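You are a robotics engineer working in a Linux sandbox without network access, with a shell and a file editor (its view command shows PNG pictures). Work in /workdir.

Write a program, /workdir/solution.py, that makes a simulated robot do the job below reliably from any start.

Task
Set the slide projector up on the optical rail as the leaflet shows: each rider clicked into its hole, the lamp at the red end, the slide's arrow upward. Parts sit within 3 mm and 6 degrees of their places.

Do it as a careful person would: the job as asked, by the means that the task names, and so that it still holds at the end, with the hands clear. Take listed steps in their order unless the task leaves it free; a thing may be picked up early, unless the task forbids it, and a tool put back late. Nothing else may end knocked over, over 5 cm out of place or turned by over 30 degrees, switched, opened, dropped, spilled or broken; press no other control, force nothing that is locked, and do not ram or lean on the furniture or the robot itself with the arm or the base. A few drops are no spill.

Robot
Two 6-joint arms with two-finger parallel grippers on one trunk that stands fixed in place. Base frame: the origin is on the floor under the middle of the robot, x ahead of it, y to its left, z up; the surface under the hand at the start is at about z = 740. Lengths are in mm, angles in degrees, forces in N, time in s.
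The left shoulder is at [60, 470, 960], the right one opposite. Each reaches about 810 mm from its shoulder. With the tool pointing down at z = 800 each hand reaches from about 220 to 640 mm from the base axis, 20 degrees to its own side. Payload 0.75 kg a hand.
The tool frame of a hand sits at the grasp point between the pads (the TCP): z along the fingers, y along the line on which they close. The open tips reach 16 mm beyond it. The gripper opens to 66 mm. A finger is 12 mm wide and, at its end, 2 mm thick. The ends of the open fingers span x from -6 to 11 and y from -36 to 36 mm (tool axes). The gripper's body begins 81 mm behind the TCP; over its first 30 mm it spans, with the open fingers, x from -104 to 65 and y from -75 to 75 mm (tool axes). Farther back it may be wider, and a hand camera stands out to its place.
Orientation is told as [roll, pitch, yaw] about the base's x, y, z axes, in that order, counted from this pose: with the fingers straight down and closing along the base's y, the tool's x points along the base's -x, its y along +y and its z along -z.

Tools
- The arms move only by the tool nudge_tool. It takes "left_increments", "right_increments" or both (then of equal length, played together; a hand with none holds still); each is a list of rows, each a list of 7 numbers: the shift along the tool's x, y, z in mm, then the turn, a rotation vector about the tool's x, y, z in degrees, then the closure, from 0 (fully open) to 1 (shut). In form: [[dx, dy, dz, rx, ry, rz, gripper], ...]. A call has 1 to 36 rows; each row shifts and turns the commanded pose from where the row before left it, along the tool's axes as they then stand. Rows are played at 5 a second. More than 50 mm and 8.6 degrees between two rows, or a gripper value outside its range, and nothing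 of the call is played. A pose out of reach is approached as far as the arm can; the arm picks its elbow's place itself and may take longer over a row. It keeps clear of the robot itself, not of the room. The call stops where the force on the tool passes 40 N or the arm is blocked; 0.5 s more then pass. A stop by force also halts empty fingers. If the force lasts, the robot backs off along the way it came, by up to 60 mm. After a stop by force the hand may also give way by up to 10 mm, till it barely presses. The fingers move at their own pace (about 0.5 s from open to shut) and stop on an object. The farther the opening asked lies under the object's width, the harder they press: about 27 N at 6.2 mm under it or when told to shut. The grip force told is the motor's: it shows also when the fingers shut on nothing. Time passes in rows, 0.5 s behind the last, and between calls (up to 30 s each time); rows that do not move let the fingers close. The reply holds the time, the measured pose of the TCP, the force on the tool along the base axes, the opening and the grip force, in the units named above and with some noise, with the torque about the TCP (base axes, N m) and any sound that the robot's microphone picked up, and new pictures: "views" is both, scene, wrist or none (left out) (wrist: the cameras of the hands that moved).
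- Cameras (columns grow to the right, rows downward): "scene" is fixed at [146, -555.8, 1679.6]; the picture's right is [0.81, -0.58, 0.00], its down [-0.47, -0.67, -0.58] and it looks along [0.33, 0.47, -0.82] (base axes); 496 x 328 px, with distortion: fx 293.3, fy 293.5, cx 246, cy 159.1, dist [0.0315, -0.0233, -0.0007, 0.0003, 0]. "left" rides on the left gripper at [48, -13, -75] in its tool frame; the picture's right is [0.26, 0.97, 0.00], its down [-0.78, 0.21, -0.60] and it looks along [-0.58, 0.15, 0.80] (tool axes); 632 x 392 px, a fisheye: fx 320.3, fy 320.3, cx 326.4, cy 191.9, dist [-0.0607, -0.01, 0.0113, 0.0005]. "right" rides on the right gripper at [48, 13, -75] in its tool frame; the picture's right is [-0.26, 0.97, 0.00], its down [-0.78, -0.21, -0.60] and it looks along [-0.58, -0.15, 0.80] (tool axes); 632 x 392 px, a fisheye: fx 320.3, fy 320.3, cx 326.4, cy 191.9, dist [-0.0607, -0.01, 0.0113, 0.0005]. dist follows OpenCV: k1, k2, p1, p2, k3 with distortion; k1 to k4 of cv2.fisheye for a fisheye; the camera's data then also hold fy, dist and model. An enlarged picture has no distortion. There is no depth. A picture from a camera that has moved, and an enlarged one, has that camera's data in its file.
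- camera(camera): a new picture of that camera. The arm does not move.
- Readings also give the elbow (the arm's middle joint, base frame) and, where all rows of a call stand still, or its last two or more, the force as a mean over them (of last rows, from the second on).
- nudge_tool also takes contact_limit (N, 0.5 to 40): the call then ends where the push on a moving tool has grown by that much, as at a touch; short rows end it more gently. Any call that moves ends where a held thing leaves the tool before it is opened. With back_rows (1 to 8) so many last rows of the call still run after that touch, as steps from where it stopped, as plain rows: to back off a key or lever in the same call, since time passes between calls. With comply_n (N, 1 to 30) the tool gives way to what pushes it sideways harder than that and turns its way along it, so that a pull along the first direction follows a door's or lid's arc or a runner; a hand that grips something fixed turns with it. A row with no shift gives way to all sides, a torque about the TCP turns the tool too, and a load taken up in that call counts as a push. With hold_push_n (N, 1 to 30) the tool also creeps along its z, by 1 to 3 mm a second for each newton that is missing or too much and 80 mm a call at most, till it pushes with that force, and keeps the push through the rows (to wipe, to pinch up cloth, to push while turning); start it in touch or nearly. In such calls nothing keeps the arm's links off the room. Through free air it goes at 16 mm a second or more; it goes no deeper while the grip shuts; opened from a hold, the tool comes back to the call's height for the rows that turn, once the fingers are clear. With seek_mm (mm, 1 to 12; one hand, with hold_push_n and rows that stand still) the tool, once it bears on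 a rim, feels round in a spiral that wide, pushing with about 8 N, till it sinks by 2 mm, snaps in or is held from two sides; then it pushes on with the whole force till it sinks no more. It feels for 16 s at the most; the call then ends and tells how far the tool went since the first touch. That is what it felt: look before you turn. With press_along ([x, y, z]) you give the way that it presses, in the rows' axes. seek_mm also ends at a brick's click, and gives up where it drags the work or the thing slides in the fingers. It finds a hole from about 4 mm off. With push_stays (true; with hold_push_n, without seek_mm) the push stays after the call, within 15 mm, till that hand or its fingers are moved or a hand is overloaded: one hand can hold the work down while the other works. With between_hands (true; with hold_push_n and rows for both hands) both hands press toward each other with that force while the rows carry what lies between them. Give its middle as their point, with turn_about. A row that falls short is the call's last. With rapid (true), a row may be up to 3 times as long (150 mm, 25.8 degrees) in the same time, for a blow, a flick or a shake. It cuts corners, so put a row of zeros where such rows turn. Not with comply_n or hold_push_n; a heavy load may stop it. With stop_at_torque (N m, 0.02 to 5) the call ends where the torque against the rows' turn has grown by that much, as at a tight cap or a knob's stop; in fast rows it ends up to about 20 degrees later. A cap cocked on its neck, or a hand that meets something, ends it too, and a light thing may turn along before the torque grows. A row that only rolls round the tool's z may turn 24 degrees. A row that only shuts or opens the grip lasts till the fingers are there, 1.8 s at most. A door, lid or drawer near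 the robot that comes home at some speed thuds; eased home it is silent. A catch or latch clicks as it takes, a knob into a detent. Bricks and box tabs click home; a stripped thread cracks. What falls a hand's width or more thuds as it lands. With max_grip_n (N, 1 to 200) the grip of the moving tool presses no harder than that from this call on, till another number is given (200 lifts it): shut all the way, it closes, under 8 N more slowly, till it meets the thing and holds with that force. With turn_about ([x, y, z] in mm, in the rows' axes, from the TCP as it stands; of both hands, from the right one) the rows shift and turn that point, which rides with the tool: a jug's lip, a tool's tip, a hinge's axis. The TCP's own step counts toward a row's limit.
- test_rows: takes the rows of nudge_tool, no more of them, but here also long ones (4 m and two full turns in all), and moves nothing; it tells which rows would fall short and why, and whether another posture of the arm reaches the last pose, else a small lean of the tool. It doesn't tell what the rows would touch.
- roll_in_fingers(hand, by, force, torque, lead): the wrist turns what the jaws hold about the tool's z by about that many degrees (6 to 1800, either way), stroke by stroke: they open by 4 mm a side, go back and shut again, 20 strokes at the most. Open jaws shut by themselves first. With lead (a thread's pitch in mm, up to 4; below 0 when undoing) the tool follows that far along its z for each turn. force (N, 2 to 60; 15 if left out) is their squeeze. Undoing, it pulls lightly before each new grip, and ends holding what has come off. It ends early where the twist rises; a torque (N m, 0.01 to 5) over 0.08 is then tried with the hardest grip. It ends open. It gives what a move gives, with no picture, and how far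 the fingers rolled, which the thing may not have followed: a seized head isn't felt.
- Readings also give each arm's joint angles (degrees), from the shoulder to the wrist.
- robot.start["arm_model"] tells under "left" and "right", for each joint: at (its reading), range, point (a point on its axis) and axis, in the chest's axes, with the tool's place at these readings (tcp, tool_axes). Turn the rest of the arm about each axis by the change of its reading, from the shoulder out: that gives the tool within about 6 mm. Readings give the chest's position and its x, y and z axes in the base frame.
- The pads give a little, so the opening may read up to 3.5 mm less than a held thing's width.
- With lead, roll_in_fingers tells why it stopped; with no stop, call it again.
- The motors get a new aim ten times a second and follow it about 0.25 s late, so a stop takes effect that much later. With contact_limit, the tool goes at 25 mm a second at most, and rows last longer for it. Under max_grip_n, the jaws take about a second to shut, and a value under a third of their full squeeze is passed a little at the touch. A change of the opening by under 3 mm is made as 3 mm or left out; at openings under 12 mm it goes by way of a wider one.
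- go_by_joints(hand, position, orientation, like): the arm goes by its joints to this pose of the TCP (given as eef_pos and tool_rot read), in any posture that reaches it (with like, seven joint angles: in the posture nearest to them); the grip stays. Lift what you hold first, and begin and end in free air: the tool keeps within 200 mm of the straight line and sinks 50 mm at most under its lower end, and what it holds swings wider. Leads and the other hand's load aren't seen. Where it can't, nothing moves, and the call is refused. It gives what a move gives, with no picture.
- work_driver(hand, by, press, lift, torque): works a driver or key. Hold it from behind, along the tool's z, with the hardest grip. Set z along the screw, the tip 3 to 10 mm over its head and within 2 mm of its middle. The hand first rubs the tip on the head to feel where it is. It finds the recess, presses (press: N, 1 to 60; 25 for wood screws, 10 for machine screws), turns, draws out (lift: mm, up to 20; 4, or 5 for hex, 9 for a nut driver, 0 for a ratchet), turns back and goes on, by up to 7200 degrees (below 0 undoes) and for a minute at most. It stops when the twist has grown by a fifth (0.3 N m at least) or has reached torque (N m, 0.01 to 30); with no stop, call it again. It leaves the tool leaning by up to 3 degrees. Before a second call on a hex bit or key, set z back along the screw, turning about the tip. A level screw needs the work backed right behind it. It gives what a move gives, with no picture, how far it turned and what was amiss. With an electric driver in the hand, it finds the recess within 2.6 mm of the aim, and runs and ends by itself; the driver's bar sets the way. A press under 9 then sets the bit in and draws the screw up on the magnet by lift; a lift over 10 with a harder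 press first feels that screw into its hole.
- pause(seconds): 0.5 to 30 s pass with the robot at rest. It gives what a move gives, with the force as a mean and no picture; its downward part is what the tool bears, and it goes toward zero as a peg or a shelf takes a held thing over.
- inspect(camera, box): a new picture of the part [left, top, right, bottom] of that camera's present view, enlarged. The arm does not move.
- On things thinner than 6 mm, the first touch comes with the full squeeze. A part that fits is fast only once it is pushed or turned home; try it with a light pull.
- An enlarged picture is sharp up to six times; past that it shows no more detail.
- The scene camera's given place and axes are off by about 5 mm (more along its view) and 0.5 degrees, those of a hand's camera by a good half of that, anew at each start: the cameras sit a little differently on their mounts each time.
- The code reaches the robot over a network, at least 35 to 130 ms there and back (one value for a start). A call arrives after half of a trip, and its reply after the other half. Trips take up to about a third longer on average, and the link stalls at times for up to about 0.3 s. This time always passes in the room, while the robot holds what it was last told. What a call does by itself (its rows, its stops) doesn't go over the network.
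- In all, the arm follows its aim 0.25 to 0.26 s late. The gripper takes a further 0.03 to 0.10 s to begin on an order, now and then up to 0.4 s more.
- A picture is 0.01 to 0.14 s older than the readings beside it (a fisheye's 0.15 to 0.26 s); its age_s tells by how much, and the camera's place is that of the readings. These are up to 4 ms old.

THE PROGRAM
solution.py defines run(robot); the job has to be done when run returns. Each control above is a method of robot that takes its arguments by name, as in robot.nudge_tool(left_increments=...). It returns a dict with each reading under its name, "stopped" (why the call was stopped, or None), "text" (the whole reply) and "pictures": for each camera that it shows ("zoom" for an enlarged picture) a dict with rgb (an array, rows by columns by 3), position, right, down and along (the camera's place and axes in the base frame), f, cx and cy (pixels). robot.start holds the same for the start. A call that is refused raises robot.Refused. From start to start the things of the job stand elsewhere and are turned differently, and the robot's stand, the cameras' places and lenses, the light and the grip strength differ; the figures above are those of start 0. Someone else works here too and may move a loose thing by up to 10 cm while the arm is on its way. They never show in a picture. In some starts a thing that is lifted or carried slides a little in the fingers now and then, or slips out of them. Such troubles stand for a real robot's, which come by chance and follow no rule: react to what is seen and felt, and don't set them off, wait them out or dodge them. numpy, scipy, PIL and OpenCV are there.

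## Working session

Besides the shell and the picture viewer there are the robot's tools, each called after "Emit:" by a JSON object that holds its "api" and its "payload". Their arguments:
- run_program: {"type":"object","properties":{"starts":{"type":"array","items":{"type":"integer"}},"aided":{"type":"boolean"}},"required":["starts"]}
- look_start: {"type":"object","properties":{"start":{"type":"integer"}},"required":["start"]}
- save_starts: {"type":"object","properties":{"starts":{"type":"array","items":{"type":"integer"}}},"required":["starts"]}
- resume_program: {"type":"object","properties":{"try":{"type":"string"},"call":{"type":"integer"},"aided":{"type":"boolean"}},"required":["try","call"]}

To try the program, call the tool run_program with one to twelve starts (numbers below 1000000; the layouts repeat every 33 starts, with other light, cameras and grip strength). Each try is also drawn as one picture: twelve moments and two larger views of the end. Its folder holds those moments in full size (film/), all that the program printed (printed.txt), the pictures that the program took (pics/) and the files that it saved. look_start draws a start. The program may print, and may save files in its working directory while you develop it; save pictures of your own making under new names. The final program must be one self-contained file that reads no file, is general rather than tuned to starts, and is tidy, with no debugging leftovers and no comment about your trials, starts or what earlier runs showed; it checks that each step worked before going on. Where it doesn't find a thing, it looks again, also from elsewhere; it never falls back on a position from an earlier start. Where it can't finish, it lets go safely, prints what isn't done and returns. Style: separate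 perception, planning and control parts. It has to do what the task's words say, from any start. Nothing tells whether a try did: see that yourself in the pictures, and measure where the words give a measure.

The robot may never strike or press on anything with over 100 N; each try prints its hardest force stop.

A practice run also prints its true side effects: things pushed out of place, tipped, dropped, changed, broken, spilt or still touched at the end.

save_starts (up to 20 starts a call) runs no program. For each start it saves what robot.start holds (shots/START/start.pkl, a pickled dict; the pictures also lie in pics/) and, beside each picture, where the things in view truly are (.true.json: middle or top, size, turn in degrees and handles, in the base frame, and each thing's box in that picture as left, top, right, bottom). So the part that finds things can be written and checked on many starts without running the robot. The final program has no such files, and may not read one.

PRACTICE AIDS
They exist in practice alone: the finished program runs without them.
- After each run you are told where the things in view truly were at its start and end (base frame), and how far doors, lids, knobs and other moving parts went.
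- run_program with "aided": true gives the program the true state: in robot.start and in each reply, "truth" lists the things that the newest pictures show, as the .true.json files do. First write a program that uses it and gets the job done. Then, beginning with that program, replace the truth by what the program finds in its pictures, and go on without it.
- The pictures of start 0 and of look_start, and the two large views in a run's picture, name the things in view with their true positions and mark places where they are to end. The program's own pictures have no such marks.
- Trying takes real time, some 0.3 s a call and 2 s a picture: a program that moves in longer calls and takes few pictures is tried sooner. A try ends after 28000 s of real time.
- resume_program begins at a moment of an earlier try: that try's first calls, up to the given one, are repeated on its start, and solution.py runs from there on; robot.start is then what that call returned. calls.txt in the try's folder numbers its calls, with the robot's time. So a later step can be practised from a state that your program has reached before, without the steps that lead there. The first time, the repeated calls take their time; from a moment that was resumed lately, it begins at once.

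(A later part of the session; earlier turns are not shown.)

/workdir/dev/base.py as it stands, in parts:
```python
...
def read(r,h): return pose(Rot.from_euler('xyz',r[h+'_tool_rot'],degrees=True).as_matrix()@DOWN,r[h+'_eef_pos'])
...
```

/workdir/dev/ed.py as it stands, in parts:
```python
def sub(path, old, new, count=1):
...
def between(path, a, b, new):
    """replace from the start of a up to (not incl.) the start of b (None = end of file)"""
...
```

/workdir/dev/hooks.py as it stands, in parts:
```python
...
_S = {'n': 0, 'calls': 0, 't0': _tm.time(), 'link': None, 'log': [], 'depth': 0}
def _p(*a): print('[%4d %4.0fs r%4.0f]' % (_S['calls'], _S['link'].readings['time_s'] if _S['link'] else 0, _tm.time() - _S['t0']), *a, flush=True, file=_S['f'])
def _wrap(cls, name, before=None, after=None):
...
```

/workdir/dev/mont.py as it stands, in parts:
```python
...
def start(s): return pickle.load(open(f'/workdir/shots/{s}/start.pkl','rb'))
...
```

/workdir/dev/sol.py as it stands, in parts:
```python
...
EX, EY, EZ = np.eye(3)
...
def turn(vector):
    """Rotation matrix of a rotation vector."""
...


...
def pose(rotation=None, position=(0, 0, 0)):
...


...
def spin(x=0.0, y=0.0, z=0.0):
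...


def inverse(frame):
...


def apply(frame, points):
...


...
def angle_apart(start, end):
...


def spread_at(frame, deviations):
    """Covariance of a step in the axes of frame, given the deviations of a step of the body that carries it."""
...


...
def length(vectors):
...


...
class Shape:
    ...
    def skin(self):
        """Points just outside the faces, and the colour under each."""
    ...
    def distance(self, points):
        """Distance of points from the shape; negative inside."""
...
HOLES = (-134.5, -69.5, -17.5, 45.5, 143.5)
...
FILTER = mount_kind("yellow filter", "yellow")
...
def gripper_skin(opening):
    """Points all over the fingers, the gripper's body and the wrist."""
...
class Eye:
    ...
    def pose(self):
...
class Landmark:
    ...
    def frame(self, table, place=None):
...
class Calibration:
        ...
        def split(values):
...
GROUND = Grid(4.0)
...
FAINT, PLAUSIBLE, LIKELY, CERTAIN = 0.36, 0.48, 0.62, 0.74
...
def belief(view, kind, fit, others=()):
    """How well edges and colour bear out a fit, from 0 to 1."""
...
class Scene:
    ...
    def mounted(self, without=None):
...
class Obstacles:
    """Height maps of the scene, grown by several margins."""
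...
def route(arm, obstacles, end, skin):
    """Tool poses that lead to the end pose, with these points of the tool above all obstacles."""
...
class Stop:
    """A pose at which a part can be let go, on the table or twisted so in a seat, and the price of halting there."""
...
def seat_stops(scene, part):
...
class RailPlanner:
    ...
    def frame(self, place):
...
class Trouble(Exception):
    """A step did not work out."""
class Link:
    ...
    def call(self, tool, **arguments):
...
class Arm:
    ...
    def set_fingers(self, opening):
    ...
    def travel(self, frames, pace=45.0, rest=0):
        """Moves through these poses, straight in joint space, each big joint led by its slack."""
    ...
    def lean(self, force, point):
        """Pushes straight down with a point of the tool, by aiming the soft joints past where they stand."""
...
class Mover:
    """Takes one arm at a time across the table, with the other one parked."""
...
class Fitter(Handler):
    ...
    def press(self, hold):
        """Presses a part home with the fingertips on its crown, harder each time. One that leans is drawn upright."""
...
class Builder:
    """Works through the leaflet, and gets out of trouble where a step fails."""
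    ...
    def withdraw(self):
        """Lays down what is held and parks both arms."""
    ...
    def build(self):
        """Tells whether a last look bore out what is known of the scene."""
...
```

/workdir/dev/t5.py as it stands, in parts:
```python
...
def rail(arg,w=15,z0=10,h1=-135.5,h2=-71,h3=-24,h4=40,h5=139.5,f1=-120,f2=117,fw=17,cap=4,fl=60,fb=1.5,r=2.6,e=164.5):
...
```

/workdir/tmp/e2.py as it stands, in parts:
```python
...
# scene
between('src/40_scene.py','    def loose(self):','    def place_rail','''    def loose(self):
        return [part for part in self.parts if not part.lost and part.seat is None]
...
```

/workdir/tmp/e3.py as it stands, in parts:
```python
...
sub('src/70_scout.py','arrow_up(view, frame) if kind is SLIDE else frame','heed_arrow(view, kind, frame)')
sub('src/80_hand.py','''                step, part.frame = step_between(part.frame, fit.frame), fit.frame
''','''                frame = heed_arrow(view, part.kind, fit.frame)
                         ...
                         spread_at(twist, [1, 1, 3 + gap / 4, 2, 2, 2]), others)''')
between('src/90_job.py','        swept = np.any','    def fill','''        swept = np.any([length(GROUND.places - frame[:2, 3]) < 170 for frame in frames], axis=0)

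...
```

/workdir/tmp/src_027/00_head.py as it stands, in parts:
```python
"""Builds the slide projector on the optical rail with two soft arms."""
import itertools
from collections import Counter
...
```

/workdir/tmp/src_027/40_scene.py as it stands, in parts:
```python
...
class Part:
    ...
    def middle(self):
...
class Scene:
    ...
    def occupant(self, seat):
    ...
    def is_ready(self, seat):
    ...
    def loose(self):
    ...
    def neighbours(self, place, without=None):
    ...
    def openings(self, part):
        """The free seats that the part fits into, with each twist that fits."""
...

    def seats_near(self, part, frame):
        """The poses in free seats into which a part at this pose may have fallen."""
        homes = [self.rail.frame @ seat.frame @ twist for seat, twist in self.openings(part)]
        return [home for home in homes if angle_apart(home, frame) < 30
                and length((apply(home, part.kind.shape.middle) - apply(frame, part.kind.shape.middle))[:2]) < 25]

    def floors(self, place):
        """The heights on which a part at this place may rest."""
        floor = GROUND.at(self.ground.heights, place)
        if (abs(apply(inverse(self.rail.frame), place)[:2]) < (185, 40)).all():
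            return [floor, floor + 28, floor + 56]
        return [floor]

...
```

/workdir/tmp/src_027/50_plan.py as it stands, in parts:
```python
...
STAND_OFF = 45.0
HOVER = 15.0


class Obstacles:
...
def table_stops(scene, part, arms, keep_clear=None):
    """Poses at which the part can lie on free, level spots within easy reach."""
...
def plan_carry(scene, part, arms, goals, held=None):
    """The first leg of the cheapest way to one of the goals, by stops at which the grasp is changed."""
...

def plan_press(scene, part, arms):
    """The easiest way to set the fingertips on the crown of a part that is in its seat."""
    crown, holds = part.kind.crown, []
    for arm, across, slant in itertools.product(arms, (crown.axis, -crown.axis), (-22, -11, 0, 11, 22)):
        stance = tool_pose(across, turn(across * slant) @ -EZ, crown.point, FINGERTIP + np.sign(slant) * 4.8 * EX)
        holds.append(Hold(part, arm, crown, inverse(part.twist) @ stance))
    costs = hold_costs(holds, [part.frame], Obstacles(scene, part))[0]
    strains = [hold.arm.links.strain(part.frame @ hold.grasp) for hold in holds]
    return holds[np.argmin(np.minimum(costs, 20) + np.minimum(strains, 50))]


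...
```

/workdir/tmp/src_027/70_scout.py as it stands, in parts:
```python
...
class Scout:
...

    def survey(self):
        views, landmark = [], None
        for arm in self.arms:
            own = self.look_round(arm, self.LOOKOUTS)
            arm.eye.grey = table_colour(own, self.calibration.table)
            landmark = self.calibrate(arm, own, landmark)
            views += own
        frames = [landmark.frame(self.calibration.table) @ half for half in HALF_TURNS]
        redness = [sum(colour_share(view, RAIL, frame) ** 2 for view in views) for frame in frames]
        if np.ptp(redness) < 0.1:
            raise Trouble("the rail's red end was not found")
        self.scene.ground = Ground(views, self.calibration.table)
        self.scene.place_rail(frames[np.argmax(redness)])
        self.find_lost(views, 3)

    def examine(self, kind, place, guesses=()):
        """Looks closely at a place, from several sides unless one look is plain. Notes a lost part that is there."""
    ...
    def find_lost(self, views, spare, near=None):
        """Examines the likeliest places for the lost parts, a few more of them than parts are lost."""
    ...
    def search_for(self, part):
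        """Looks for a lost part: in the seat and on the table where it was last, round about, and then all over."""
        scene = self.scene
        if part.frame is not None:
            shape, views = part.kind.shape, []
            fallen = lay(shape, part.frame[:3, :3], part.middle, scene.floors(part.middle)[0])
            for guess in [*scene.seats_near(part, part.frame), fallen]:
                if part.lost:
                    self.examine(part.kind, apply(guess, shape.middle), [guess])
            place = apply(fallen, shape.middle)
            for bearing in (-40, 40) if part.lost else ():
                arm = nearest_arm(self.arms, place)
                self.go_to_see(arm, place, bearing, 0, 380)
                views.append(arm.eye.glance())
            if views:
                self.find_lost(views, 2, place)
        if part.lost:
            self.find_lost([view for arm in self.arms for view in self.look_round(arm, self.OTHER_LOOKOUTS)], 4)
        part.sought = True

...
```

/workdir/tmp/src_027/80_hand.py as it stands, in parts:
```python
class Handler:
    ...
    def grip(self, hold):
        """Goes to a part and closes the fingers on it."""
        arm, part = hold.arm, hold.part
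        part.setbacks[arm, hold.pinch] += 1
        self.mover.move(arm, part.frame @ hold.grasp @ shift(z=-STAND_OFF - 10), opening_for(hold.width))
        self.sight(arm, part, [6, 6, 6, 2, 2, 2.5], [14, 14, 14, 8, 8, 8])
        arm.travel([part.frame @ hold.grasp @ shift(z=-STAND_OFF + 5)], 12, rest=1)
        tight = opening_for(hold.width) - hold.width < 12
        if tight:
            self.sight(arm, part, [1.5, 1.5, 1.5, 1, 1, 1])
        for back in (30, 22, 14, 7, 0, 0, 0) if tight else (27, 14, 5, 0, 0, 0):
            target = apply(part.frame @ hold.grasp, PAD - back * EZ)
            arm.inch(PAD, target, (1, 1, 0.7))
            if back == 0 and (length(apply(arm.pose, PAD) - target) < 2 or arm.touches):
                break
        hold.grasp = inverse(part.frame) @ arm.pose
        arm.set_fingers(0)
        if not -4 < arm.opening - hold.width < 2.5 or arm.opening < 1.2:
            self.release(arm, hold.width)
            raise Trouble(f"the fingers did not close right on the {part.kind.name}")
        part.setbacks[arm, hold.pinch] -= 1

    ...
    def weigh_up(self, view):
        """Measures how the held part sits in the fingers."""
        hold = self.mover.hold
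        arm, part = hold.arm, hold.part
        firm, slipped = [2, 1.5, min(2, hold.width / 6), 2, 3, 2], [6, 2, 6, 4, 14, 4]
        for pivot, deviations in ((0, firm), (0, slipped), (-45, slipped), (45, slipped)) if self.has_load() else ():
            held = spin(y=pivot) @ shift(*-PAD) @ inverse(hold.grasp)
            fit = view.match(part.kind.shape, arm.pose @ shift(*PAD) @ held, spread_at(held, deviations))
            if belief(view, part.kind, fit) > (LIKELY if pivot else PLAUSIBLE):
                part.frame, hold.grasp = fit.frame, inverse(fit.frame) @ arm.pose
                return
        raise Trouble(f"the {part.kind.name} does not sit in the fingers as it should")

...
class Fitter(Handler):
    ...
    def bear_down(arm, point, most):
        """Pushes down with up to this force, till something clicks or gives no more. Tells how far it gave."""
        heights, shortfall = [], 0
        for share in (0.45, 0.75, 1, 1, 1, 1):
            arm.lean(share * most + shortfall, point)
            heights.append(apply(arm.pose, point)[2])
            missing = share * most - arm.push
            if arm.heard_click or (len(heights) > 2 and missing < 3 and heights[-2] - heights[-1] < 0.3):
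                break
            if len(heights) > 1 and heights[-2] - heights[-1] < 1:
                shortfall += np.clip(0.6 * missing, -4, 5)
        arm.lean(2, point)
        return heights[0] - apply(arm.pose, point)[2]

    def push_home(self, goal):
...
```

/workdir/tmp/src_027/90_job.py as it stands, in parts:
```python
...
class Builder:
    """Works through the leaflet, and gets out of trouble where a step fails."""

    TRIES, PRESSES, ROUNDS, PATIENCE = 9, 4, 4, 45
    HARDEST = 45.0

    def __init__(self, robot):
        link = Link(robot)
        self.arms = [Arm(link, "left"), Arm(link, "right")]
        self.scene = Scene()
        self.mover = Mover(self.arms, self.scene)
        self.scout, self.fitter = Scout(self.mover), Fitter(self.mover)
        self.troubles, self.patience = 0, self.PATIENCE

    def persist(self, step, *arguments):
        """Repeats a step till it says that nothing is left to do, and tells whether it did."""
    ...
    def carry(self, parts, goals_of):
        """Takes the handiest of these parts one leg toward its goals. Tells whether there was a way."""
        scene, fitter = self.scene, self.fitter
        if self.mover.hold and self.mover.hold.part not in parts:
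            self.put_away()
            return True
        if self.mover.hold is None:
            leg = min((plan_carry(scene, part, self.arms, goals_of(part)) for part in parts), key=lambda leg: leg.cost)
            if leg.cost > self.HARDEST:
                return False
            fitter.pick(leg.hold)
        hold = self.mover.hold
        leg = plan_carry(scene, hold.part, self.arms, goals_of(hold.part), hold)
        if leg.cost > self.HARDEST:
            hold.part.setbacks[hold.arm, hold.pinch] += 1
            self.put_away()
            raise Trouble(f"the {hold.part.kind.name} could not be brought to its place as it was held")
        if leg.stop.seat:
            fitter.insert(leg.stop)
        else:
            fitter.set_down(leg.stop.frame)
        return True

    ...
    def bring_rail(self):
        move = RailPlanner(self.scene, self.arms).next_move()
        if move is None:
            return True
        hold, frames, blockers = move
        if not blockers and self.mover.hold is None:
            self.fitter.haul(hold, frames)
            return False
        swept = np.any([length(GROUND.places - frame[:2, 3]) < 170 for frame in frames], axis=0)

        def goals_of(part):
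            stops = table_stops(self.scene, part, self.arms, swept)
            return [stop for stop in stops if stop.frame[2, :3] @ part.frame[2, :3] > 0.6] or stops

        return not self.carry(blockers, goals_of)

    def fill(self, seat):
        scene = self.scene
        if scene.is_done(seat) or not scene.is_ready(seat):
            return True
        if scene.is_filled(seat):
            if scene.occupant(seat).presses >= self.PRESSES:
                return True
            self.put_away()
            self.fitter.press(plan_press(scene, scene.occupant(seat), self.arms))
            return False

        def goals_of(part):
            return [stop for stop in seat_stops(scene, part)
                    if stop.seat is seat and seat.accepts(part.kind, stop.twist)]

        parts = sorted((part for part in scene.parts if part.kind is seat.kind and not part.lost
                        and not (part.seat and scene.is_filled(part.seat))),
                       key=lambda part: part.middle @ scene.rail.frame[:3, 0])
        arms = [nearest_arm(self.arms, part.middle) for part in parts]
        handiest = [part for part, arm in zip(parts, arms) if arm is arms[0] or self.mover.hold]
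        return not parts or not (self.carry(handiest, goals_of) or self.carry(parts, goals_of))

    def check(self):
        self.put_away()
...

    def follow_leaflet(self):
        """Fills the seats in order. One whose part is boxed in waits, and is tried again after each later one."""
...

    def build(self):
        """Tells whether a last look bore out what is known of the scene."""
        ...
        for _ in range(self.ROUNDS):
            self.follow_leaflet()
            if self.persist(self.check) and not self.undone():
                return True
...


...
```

```bash
cd /workdir && cat dev/ed.py dev/t21.py && cat src/55_haul.py src/25_eye.py
```

```text
def sub(path, old, new, count=1):
    path='/workdir/'+path; s=open(path).read(); assert s.count(old)>=1,(path,old); open(path,'w').write(s.replace(old,new,count))
def between(path, a, b, new):
    """replace from the start of a up to (not incl.) the start of b (None = end of file)"""
    path='/workdir/'+path; s=open(path).read(); i=s.index(a); j=len(s) if b is None else s.index(b,i+1); open(path,'w').write(s[:i]+new+s[j:])
from replay import *
arms=some_arms()
for path in sorted(glob.glob(f'../runs/{sys.argv[1]}/scene.pkl')):
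    sc=scene_of(path); print('==',path.split('/')[2]); t0=time.time()
    B=Builder.__new__(Builder); B.arms,B.scene,B.troubles,B.patience=arms,sc,0,40; B.mover=Mover(arms,sc); B.scout=types.SimpleNamespace(search_for=lambda p:0)
    class H:
        def pick(s,h): B.mover.hold=h; h.part.seat=None; print(' ',h.part.kind.name[:3],hs(h,h.part.frame),'c%.1f'%hold_costs([h],[h.part.frame],Obstacles(sc,h.part))[0,0],end='')
        def set_down(s,F): h=B.mover.hold; h.part.frame=F; B.mover.hold=None; print('>T',F[:2,3].round(),hs(h,F),end=';')
        def insert(s,st):
            h=B.mover.hold; p=h.part; c=stop_costs([h],[st],Obstacles(sc,p))[0,0]; p.frame,p.seat,p.twist,p.clicked=st.frame,st.seat,st.twist,p.kind is RIDER; B.mover.hold=None
            print('>'+st.seat.name[-1],hs(h,st.frame),'c%.1f'%c,'P'+hs(plan_press(sc,p,arms),p.frame) if sc.is_done(st.seat) else 'HALT',end=';')
        def haul(s,h,fr): print('  haul',fr[0][:2,3].round(),round(heading(fr[0][:3,0])),fr[-1][:2,3].round(),round(heading(fr[-1][:3,0])),hs(h,fr[0]),np.max([h.arm.links.strain(f@h.grasp) for f in fr]).round(1)); sc.place_rail(fr[-1])
    B.fitter=H(); B.persist(B.bring_rail)
    B.follow_leaflet()
    print('\n  undone',B.undone(),round(time.time()-t0))
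def rail_points(places, points):
    """Where points of the rail lie on the table, for rail places given as x, y and yaw."""
    turned = np.exp(1j * np.radians(places[..., 2:])) * (np.array(points)[:, :2] @ [1, 1j])
    return places[..., None, :2] + np.stack([turned.real, turned.imag], -1)


class RailPlanner:
    """Finds a place for the rail at which both arms reach their seats, and the moves that take it there."""

    FEET = [(x, y) for x in (-136, -104, 104, 136) for y in (-60, 60)]
    ENDS = [(x, y) for x in (-165, 165) for y in (-15, 15)]
    OUTLINE = FEET + ENDS + [(x, y) for x in (-120, -60, 0, 60, 120) for y in (-22, 22)]

    def __init__(self, scene, arms):
        self.scene, self.arms, ground = scene, arms, scene.ground
        self.start = np.array([*scene.rail.frame[:2, 3], heading(scene.rail.frame[:3, 0])])
        self.floor, self.air = (depth_in(mask) - depth_in(~mask) for mask in (
            ground.top & (ground.boards + ground.strange == 0), ground.strange == 0))
        self.gaps = {part: clear_of([part.corners]) for part in scene.loose()
                     if length(part.middle[:2] - self.start[:2]) < 380}

    def frame(self, place):
        return pose(turn(EZ * place[2]), (*place[:2], self.scene.ground.table))

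    def squeeze(self, places, margin=22):
        rooms = (GROUND.at(room, rail_points(places, points)).min(-1)
                 for room, points in ((self.floor, self.FEET), (self.air, self.ENDS)))
        return sum((np.maximum(margin - room, 0) / 8) ** 2 for room in rooms)

    def in_the_way(self, places):
        """For each loose part nearby, whether it is in the way of the rail at each place."""
        outline = rail_points(places, self.OUTLINE)
        return {part: GROUND.at(gap, outline).min(-1) < 14 for part, gap in self.gaps.items()}

    def stretch(self, places):
        """How far the arms have to stretch to bring each part to its seat."""
        cost, parts = 0, self.scene.loose()
        for seat in self.scene.seats:
            if not self.scene.is_done(seat):
                arms = {nearest_arm(self.arms, part.middle) for part in parts if part.kind is seat.kind} or self.arms
                spots = rail_points(places, [seat.frame[:3, 3]])
                reach = np.min([length(spots[..., 0, :] - arm.links.shoulder[:2]) for arm in arms], axis=0)
                cost = cost + (np.maximum(reach - 500, 0) / 100) ** 2
        return cost + (np.maximum(100 - GROUND.at(depth_in(self.scene.ground.top), rail_points(places, self.ENDS)), 0)
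                       .max(-1) / 25) ** 2

    def berth(self):
        """The best place for the rail, or None where a move would not pay."""
        places = np.stack(np.meshgrid(np.arange(340, 560, 8), np.arange(-200, 201, 8), np.arange(0, 360, 10)), -1)
        places = places[self.squeeze(places) < 0.1]
        costs = self.stretch(places) + 0.3 * sum(self.in_the_way(places).values())
        costs += abs(wrap(places[:, 2] - self.start[2])) / 90
        if len(places) == 0 or self.stretch(self.start) + 20 * self.squeeze(self.start, -4) < costs.min() + 4:
            return None
        return places[costs.argmin()].astype(float)

    def next_move(self):
        """The hold, the rail's poses and the parts to clear for the next move; None if it stays."""
        berth = self.berth()
        if berth is None:
            return None
        middle = (self.start[:2] + berth[:2]) / 2
        spots = [self.start[:2], berth[:2]]
        for lure in (middle, *(arm.links.shoulder[:2] for arm in self.arms)):
            appeal = np.minimum(np.minimum(self.floor + 16, self.air), 182) - length(GROUND.places - lure) / 5
            spots.append(GROUND.places[np.unravel_index(
                np.where(length(GROUND.places - middle) < 150, appeal, -np.inf).argmax(), GROUND.size)])
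        yaws = [self.start[2], *(berth[2] + np.arange(0, 360, 30))]
        nodes = np.array([(*spot, yaw) for spot in spots for yaw in yaws])
        steps = nodes - nodes[:, None]
        steps[..., 2] = wrap(steps[..., 2])
        paths = nodes[:, None, None] + steps[:, :, None] * np.linspace(0.1, 1, 10)[:, None]
        blockers = {part: hits.any(-1) for part, hits in self.in_the_way(paths).items()}
        links = np.where(abs(steps[..., 2]) > 125, np.inf, 3 + self.squeeze(paths).sum(-1) / 2 + length(steps) / 200)
        links += sum(hits * (1.5 if part.kind is RIDER else 12) for part, hits in blockers.items())

        rail, frames = self.scene.rail, np.array([self.frame(node) for node in nodes])
        holds = [hold for hold in holds_of(rail, self.arms) if hold.grasp[2, 2] < -0.75]
        costs = hold_costs(holds, frames, Obstacles(self.scene, rail)) + [hold.cost / 2 for hold in holds]
        rolls = np.array([hold.arm.links.solve(frames @ hold.grasp)[:, 5] for hold in holds]).T
        pairs = np.where(abs(rolls - rolls[:, None]) < 175, costs + costs[:, None], np.inf)
        links += pairs.min(2)
        to_go = np.where((nodes == berth).all(1), 0, np.inf)
        for _ in range(3):
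            to_go = np.minimum(to_go, (links + to_go).min(1))
        end = (links[0] + to_go).argmin()
        if not links[0, end] + to_go[end] < 200:
            return None
        count = int(length(steps[0, end] / [12, 12, 5])) + 2
        return (holds[pairs[0, end].argmin()],
                [self.frame(self.start + share * steps[0, end]) for share in np.linspace(0, 1, count)],
                [part for part, hits in blockers.items() if hits[0, end]])
class View(Picture):
    """A picture of a hand camera, with the arm's posture at that moment."""

    def __init__(self, data, eye):
        super().__init__(data)
        self.eye, self.joints = eye, eye.arm.joints
        cover_fingers(self, eye.mount, eye.arm.opening)

    @property
    def camera(self):
        return self.eye.arm.links.forward(self.joints + self.eye.arm.offsets) @ self.eye.mount

    def colours_at(self, points):
        """The colours at these points (base frame), counted from the table's, and which are in view."""
        colours, seen = self.sample(self.colours, apply(inverse(self.camera), points))
        return colours - self.eye.grey, seen

    def match(self, shape, frame, spread, others=()):
        """Fits a shape that is expected at this pose; poses are told in the base frame."""
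        camera = self.camera
        back = inverse(camera)
        expected, others = back @ frame, [(other, back @ other_frame) for other, other_frame in others]
        spread = np.diag(np.square(spread)) if np.ndim(spread) == 1 else spread
        middle = apply(expected, shape.middle)
        aside = (np.eye(3) - np.outer(unit(middle), unit(middle))) @ expected[:3, :3] @ np.hstack(
            [np.eye(3), np.radians(np.cross(np.eye(3), shape.middle)).T])
        gain = spread @ aside.T @ np.linalg.inv(aside @ spread @ aside.T + 0.1 * np.eye(3))
        scale = np.repeat([1, np.radians(shape.radius)], 3)
        sizes, ways = np.linalg.eigh((spread - gain @ aside @ spread) * np.outer(scale, scale))
        counts = [min(int(np.sqrt(size) * 0.7), most) for size, most in zip(sizes[4:], (1, 4))]
        tries = [expected @ step_pose(ways[:, 4:] @ (np.sqrt(sizes[4:]) * steps * 2.5 / np.add(counts, 0.7)) / scale)
                 for steps in itertools.product(*(range(-count, count + 1) for count in counts))]
        reach = np.degrees(np.arctan2(2.2 * np.sqrt(np.trace(aside @ spread @ aside.T)), length(middle)))
        starts = [expected]
        for _, tried, slide in search_shape(self.shrunk(1.6 * length(middle)), shape, tries, min(reach, 12), others):
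            spot = apply(tried, shape.middle)
            starts.append(tried @ step_pose(gain @ (slide @ spot - spot)))
        fits = [fit_shape([self], shape, start, spread, others, length(middle) / 70, expected) for start in starts]
        steps = [step_between(expected, fit.frame) for fit in fits]
        best = fits[np.argmax([fit.support * fit.count / (fit.count + 6) - 0.003 * step @ np.linalg.solve(spread, step)
                               for fit, step in zip(fits, steps)])]
        best.frame = camera @ best.frame
        return best


class Eye:
    """The camera on one hand."""

    def __init__(self, arm):
        self.arm = arm
        data = arm.link.robot.start["pictures"][arm.name]
        self.lens = Picture(data)
        nominal = inverse(arm.read_pose) @ camera_pose(data)
        found = find_camera_mount(self.lens, nominal, arm.opening)
        self.mount = nominal if found is None else found
        self.grey = np.array([5.0, 0.0, 0.0])

    @property
    def pose(self):
        return self.arm.pose @ self.mount

    def glance(self):
        return View(self.arm.link.call("camera", camera=self.arm.name)["pictures"][self.arm.name], self)

    def study(self, points, margin):
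        """An enlarged picture of these points with a margin in mm."""
        seen = apply(inverse(self.pose), np.reshape(points, (-1, 3)))
        pixels = np.clip(self.lens.project(seen), 0, self.lens.size)
        half = np.ptp(pixels, axis=0).max() / 2 + margin * self.lens.focal / length(seen).mean()
        half = np.clip(half, 50, self.lens.size.min() / 2)
        middle = np.clip((pixels.min(0) + pixels.max(0)) / 2, half, self.lens.size - half)
        box = np.rint([*(middle - half), *(middle + half)]).astype(int).tolist()
        return View(self.arm.link.call("inspect", camera=self.arm.name, box=box)["pictures"]["zoom"], self)


class Landmark:
    """Something that stands level and still, a known height above the table."""

    def __init__(self, frame, level):
        self.place = np.array([*frame[:2, 3], heading(frame[:3, 0])])
        self.level = level

    def frame(self, table, place=None):
        x, y, yaw = self.place if place is None else place
        return pose(turn(EZ * yaw), (x, y, table + self.level))


class Calibration:
    """Finds the joints' offsets and the table's height from sightings of landmarks."""

    OFFSET_SPREAD = np.array([1.5, 1, 1, 3, 3, 3])
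    CAMERA_SPREAD = [0.6, 0.6, 0.6, 0.2, 0.2, 0.2]
    TABLE, TABLE_SPREAD = 740.0, 2.0

    def __init__(self, arms):
        self.arms, self.sightings, self.table = arms, [], self.TABLE

    def add(self, view, landmark, fit):
        seen = inverse(view.camera) @ fit.frame
        spread = 4 * np.linalg.inv(fit.information + 0.01 * np.eye(6)) + spread_at(seen, self.CAMERA_SPREAD)
        self.sightings.append((view.eye, view.joints, landmark, seen, np.linalg.inv(np.linalg.cholesky(spread))))
        self.solve()

    def solve(self):
        landmarks = list(dict.fromkeys(sighting[2] for sighting in self.sightings))

        def split(values):
            return (dict(zip(self.arms, values[:12].reshape(2, 6))), values[12],
                    dict(zip(landmarks, values[13:].reshape(-1, 3))))

        def misses(values):
            offsets, table, places = split(values)
            rows = [values[:12] / np.tile(self.OFFSET_SPREAD, 2), [(table - self.TABLE) / self.TABLE_SPREAD]]
            for eye, joints, landmark, seen, weight in self.sightings:
                camera = eye.arm.links.forward(joints + offsets[eye.arm]) @ eye.mount
                miss = weight @ step_between(camera @ seen, landmark.frame(table, places[landmark]))
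                rows.append(miss / (1 + miss @ miss / 30) ** 0.25)
            return np.concatenate(rows)

        start = np.concatenate([*(arm.offsets for arm in self.arms), [self.table], *(mark.place for mark in landmarks)])
        offsets, self.table, places = split(least_squares(misses, start, max_nfev=12, ftol=1e-3).x)
        for arm in self.arms:
            arm.offsets = offsets[arm]
        for landmark in landmarks:
            landmark.place = places[landmark]
```

```bash
cd /workdir/dev && cat > e1.py <<'EOF'
from ed import *
sub('src/80_hand.py','''        arm, part = hold.arm, hold.part
        firm, slipped =''','''        arm, part, others = hold.arm, hold.part, self.scene.neighbours(hold.part.middle, hold.part)
        firm, slipped =''')
sub('src/80_hand.py','''spread_at(held, deviations))
            if belief(view, part.kind, fit) > (LIKELY if pivot else PLAUSIBLE):''','''spread_at(held, deviations), others)
            if belief(view, part.kind, fit, others) > (LIKELY if pivot else PLAUSIBLE):''')
between('src/80_hand.py','''        heights, shortfall = [], 0
        for share''','''        arm.lean(2, point)
        return heights[0]''','''        heights, shortfall = [], 0
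        for share in (0.45, 0.75, 1, 1, 1, 1):
            arm.lean(share * most + shortfall, point)
            heights.append(apply(arm.pose, point)[2])
            missing = share * most - arm.push
            if arm.heard_click:
                arm.lean(share * most + shortfall, point)
            if arm.heard_click or (len(heights) > 2 and missing < 3 and heights[-2] - heights[-1] < 0.3):
                break
            if len(heights) > 1 and heights[-2] - heights[-1] < 1:
                shortfall += np.clip(0.6 * missing, -4, 5)
''')
between('src/40_scene.py','    def seats_near','    def floors','''    def likely_seats(self, part):
        """The poses in free seats that a lost part may have: like its last one, or in its own seat."""
        homes = {}
        for seat, twist in self.openings(part):
            home = self.rail.frame @ seat.frame @ twist
            near = length((apply(home, part.kind.shape.middle) - part.middle)[:2]) < 25
            if near and angle_apart(home, part.frame) < 30 or seat.kind is part.kind and seat not in homes:
                homes[seat] = home
        return sorted(homes.values(), key=lambda home: length(home[:3, 3] - part.middle))[:1]

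''')
EOF
python3 e1.py; grep -n "seats_near" ../src/*.py
```

```text
../src/70_scout.py:143:            for guess in [*scene.seats_near(part, part.frame), fallen]:
```

```bash
cd /workdir/dev && cp ../tmp/src_027/40_scene.py ../src/40_scene.py && cat > e2.py <<'EOF'
from ed import *
sub('src/70_scout.py','''        """Looks for a lost part: in the seat and on the table where it was last, round about, and then all over."""
        scene = self.scene
        if part.frame is not None:
            shape, views = part.kind.shape, []
''','''        """Looks for a lost part: under where it was last, round about, in its own seat, and then all over."""
        scene, shape, views = self.scene, part.kind.shape, []
        if part.frame is not None:
''')
sub('src/70_scout.py','''        if part.lost:
            self.find_lost([view for arm''','''        for seat in scene.seats:
            if part.lost and seat.kind is part.kind and scene.is_ready(seat) and not scene.occupant(seat):
                home = scene.rail.frame @ seat.frame
                self.examine(part.kind, apply(home, shape.middle), [home])
        if part.lost:
            self.find_lost([view for arm''')
sub('src/50_plan.py','''HOVER = 15.0
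''','''HOVER = 15.0
HARDEST = 45.0
''')
sub('src/50_plan.py','''def plan_press(''','''def find_blocker(scene, part, arms, goals):
    """A loose part that has to go before this one can be taken to its goals, if there is one."""
    cleared = copy.copy(scene)
    others = (other for other in scene.loose() if other is not part)
    for other in sorted(others, key=lambda other: length(other.middle - part.middle))[:3]:
        cleared.parts = [kept for kept in cleared.parts if kept is not other]
        if plan_carry(cleared, part, arms, goals).cost <= HARDEST:
            return other
    return None


def plan_press(''')
sub('src/00_head.py','import itertools','import copy\nimport itertools')
sub('src/90_job.py','''    HARDEST = 45.0
''','')
sub('src/90_job.py','self.HARDEST','HARDEST',5)
between('src/90_job.py','        swept = np.any','    def fill','''        swept = np.any([length(GROUND.places - frame[:2, 3]) < 170 for frame in frames], axis=0)
        return not self.move_aside(blockers, swept)

''')
sub('src/90_job.py','''    def survey(self):''','''    def move_aside(self, parts, area):
        """Takes one of these parts out of an area, if it can be with the same side up."""
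        def goals_of(part):
            stops = table_stops(self.scene, part, self.arms, area)
            return [stop for stop in stops if stop.frame[2, :3] @ part.frame[2, :3] > 0.6] or stops

        return self.carry(parts, goals_of)

    def make_room(self, part, goals):
        blocker = find_blocker(self.scene, part, self.arms, goals)
        return blocker is not None and self.move_aside([blocker], length(GROUND.places - part.middle[:2]) < 220)

    def survey(self):''')
sub('src/90_job.py','''        return not parts or not (self.carry(handiest, goals_of) or self.carry(parts, goals_of))
''','''        return not parts or not (self.carry(handiest, goals_of) or self.carry(parts, goals_of)
                                 or self.make_room(parts[0], goals_of(parts[0])))
''')
between('src/90_job.py','    def follow_leaflet','    def build','')
sub('src/90_job.py','''            self.follow_leaflet()
''','''            for seat in self.scene.seats:
                self.persist(self.fill, seat)
''')
sub('dev/t21.py','B.follow_leaflet()','[B.persist(B.fill,s) for s in sc.seats]')
EOF
python3 e2.py; cd ..; ./build.sh; cd dev; python3 flake.py; time python3 t21.py '027_start188' | fold -w 220; python3 t21.py '026_start155' | fold -w 220
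```

```text
unused ['_']
unknown attrs ['Refused', 'accumulate', 'as_matrix', 'as_rotvec', 'sliding_window_view', 'stride_tricks']
unused local stop_costs {'row'}
long lines [] lines 2455
== 027_start188
  rid r0/0 c0.1>T [ 528. -516.] r0/23;  haul [545.  35.] -133 [428. -24.] -90 r2/38 0.2
  rid l1/15 c0.0>1 l1/15 c0.0 Pl2/11;  rid l1/8 c0.0>2 l1/7 c0.0 Pl2/11;  rid l0/-21 c0.2>3 l0/-8 c0.4 Pl2/22;  rid r1/8 c0.0>4 r1/8 c0.0 Pr2/11;  rid r0/15 c0.0>5 r0/15 c0.0 Pr2/11;  hol l2/-37 c1.6>T [553. 549.] l2/52;
  hol l2/-45 c1.8>T [508. 398.] l2/45;  lam l2/53 c1.6>1 l2/-38 c1.1 HALT;  lam l0/15 c0.0>1 l0/15 c0.0 Pl12/11;  hol l2/45 c1.6>2 l2/-45 c1.6 HALT;  hol l2/8 c0.2>2 l2/8 c0.0 Pl4/11;  hol l3/45 c1.6>4 l3/-45 c1.6 HALT; 
 hol r3/15 c0.0>3 r3/15 c0.0 Pl4/22;  hol r0/23 c0.1>4 r0/23 c1.8 Pr4/11;  scr r0/8 c0.0>5 r0/8 c0.0 Pr2/11;  yel l2/11 c0.8>1 l2/8 c1.6 Pl16/11;  blu r1/23 c0.1>2 r1/22 c0.8 Pl16/11;  sli r1/15 c0.0>3 r1/15 c0.3 Pr16/22
;  red r1/15 c0.0>4 r1/15 c0.2 Pr16/11;
  undone [] 31
== 026_start155
  rid r0/0 c0.1>T [ 528. -516.] r0/23;  haul [545.  34.] -133 [428. -24.] -90 r2/38 0.3
  rid l1/15 c0.0>1 l1/15 c0.0 Pl2/11;  rid l1/8 c0.0>2 l1/7 c0.0 Pl2/11;  rid l0/-21 c0.3>3 l0/-8 c0.4 Pl2/22;  rid r1/8 c0.0>4 r1/8 c0.0 Pr2/11;  rid r1/15 c0.0>5 r1/15 c0.0 Pr2/11;  hol l3/-37 c1.6>T [553. 549.] l3/52;
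  hol l3/-45 c1.8>T [512. 402.] l3/45;  lam l2/53 c1.6>1 l2/-38 c1.1 HALT;  lam l0/15 c0.0>1 l0/15 c0.0 Pl12/11;  hol l3/45 c1.6>2 l3/-45 c1.6 HALT;  hol l3/7 c0.2>2 l3/7 c0.0 Pl4/11;  hol l2/45 c1.6>4 l2/-45 c1.6 HALT; 
 hol r2/15 c0.0>3 r2/15 c0.0 Pl4/22;  hol r0/23 c0.1>4 r0/23 c1.8 Pr4/11;  scr r0/7 c0.0>5 r0/7 c0.0 Pr2/11;  yel l12/15 c0.0>2 l12/15 c0.0 HALT;  yel l0/7 c0.2>1 l0/7 c1.6 Pl16/11;  blu r1/23 c0.1>2 r1/23 c0.8 Pl16/11; 
 sli r1/15 c0.0>3 r1/15 c0.3 Pl16/22;  red r1/15 c0.0>4 r1/15 c0.2 Pr16/11;
  undone [] 43
real	0m32.937s
user	0m32.768s
sys	0m0.207s
```

```bash
cd /workdir/dev && cat > e3.py <<'EOF'
from ed import *
between('src/50_plan.py','def seat_stops','def table_stops','''def seat_stops(scene, part):
    """The poses in free seats at which the part keeps clear of its neighbours."""
    stops = [Stop(scene.rail.frame @ seat.frame @ twist, 4, seat, twist) for seat, twist in scene.openings(part)]
    fellows = [other for other in scene.mounted(part) if other.kind.entry == part.kind.entry]
    return [stop for stop in stops if all(
        other.kind.shape.distance(apply(inverse(other.frame) @ stop.frame, part.kind.shape.skin[0])).min() > 4
        for other in fellows)]


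''')
EOF
python3 e3.py; python3 - <<'EOF'
import json,glob
L={}
for n in range(33):
    for f in glob.glob(f'/workdir/shots/{n}/pics/*.true.json'):
        d=json.load(open(f)); d=d if isinstance(d,list) else d.get('things',d)
        for t in d:
            if t['name']=='optical rail': L[n]=t['centre'][:2]+[t['yaw']]
print(L)
names=set()
for f in glob.glob(f'/workdir/shots/*/pics/*scene.true.json'):
    d=json.load(open(f)); d=d if isinstance(d,list) else d.get('things',d)
    names|={t['name'] for t in d}
print(names)
open('/workdir/dev/aided.py','w').write('''

# ---- aided hooks: truth log and fault injection ----
_LAY = %r
''' % L + r'''
_NAMES = {'grey rider': [(x, 41) for x in HOLES], 'green lamp house': [(HOLES[0] + 1, 86)], 'black mount holder': [(x, 78) for x in HOLES[1:4]], 'white screen': [(HOLES[4], 96)],
          'yellow filter': [(HOLES[0] + 21, 107)], 'blue condenser lens': [(HOLES[1], 107)], 'orange arrow slide': [(HOLES[2], 107)], 'red projection lens': [(HOLES[3], 107)]}
def _state(cams=('scene',)):
    things = {}
    for cam in cams:
        for t in _S['link'].call('camera', camera=cam).get('truth') or []: things[t['name'], tuple(t['centre'])] = t
    rail = next((t for t in things.values() if t['name'] == 'optical rail'), None)
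    if rail is None: return []
    riders = np.array([t['centre'][:2] for t in things.values() if t['name'] == 'grey rider' and 780 < t['centre'][2] < 784] + [rail['centre'][:2]]) - rail['centre'][:2]
    F = pose(turn(EZ * rail['yaw']), (*rail['centre'][:2], 740)); loc = riders @ F[:2, :2]
    F = F @ spin(z=np.degrees(loc[:, 0] @ loc[:, 1] / (loc[:, 0] @ loc[:, 0] + 3000)))
    out = []
    for t in things.values():
        p = apply(inverse(F), t['centre']) if 'centre' in t else None
        for i, (x, z) in enumerate(_NAMES.get(t['name'], [])):
            if length(p - (x, 0, z)) < 25: out.append((t['name'].split()[-1][:3] + str(int(np.argmin(abs(np.array(HOLES) - x))) + 1), p - (x, 0, z), t.get('tilt', 0), t.get('foot_top_z')))
    return sorted(out, key=lambda e: e[0][3])
def _show(tag, st): _p('TRUE', tag, len(st), *['%s %s t%s' % (n, d, t) for n, d, t, f in st if length(d[:2]) > 1.6 or abs(d[2]) > .4 or t % 90])
_wrap(Fitter, 'confirm', after=lambda r, h, arm, part: _show(part.seat.name, _state()))
_fly = Mover.fly
def _fly2(self, arm, frame, opening):
    h = self.hold
    job = next((j for j in _S['inject'] if h and h.arm is arm and j[0] == h.part.kind.name), None)
    if job is None: return _fly(self, arm, frame, opening)
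    _S['inject'].remove(job)
    load = apply(inverse(h.grasp), h.part.kind.shape.corners)
    frames = route(arm, Obstacles(self.scene, h.part), frame, np.vstack([gripper_skin(arm.opening), *load]))
    arm.travel(frames[:max(1, int(job[1] * len(frames)))])
    arm.set_fingers(min(66, h.width + 10)); arm.set_fingers(0); _S['troubles'] = _S.get('troubles', 0) - 1
    _p('INJECT', job, arm.pose[:3, 3], *[(t['centre'], t['tilt']) for t in arm.link.call('camera', camera='scene').get('truth') or [] if t['name'].split()[-1] == job[0].split()[-1]])
    raise Trouble('injected drop')
Mover.fly = _fly2
_check = Builder.check
def _check2(self):
    for job in [j for j in _S['inject'] if j[0] == 'tilt']:
        _S['inject'].remove(job)
        part = next(p for p in self.scene.parts if p.kind is FILTER)
        if part.seat:
            part.presses = job[1]; _p('INJECT', job); self.fitter.press(plan_press(self.scene, part, self.arms)); part.presses = 0
    return _check(self)
Builder.check = _check2
_build = Builder.build
def _build2(self):
    link = _S['link'] = self.arms[0].link
    rail = next(t for t in link.robot.start['truth'] if t['name'] == 'optical rail')
    n = min(_LAY, key=lambda n: length(np.array(_LAY[n]) - [*rail['centre'][:2], rail['yaw']]))
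    _S['inject'] = list(_INJECT.get(n, [])); _p('LAYOUT', n, _S['inject'])
    r = _build(self)
    self.withdraw()
    st = _state(); _show('END', st); print('END', len(st), *['%s %s t%s' % (n, d, t) for n, d, t, f in st if length(d[:2]) > 1.6 or abs(d[2]) > .4 or t % 90])
    for name, d, t, f in st:
        if name[:3] == 'rid' and d[2] > .4:
            i = int(name[3]) - 1
            part = self.scene.occupant(self.scene.seats[5 + i if i in (0, 4) else 10 + i])
            if part:
                part.presses = 3; _p('EXTRA PRESS', name); self.fitter.press(plan_press(self.scene, part, self.arms))
    return r
Builder.build = _build2
''')
EOF
cat ../mk.sh; cat > ../mka.sh <<'EOF'
#!/bin/bash
# aided build with injection config $1
cd /workdir; ./build.sh; cat dev/sol.py dev/hooks.py dev/aided.py > solution.py; echo "_INJECT = ${1:-{\}}" >> solution.py; python3 -c "import ast;ast.parse(open('solution.py').read())"; tail -1 solution.py
EOF
chmod +x ../mka.sh; cd ..; ./mka.sh "{0:[('holder',.5),('screen',.5),('slide',.5),('tilt',5)],7:[('rider',.9),('lamp',.6),('yellow filter',.6),('red lens',.95)]}"; python3 -c "import solution"; cd dev; python3 flake.py
```

```text
{0: [425.0, -17.0, -151.0], 1: [422.0, 2.0, 164.0], 2: [486.0, -27.0, 82.0], 3: [476.0, -41.0, -86.0], 4: [428.0, -72.0, 12.0], 5: [425.0, 4.0, -91.0], 6: [551.0, -36.0, -100.0], 7: [504.0, -81.0, -69.0], 8: [478.0, -2.0, 162.0], 9: [465.0, -39.0, -88.0], 10: [573.0, 23.0, -92.0], 11: [480.0, -29.0, -92.0], 12: [440.0, -11.0, -178.0], 13: [433.0, -127.0, 141.0], 14: [416.0, -43.0, 139.0], 15: [534.0, 7.0, -171.0], 16: [500.0, 25.0, -91.0], 17: [428.0, -33.0, -89.0], 18: [427.0, -57.0, 146.0], 19: [413.0, -39.0, 84.0], 20: [500.0, 14.0, -80.0], 21: [525.0, 11.0, 13.0], 22: [455.0, -21.0, -95.0], 23: [539.0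, 40.0, -132.0], 24: [537.0, 11.0, -84.0], 25: [471.0, 64.0, 160.0], 26: [487.0, 4.0, 51.0], 27: [472.0, 7.0, -92.0], 28: [470.0, -30.0, -96.0], 29: [474.0, -94.0, 173.0], 30: [428.0, 67.0, 1.0], 31: [516.0, 11.0, 180.0], 32: [496.0, -35.0, -93.0]}
{'blue condenser lens', 'yellow filter', 'black mount holder', 'green lamp house', 'optical rail', 'right optics parts board', 'grey rider', 'left optics parts board', 'orange arrow slide', 'red projection lens', 'white screen'}
#!/bin/bash
cd /workdir; ./build.sh; cat dev/sol.py dev/hooks.py > solution.py
_INJECT = {0:[('holder',.5),('screen',.5),('slide',.5),('tilt',5)],7:[('rider',.9),('lamp',.6),('yellow filter',.6),('red lens',.95)]}
unused ['_']
unknown attrs ['Refused', 'accumulate', 'as_matrix', 'as_rotvec', 'sliding_window_view', 'stride_tricks']
unused local stop_costs {'row'}
long lines [] lines 2460
```

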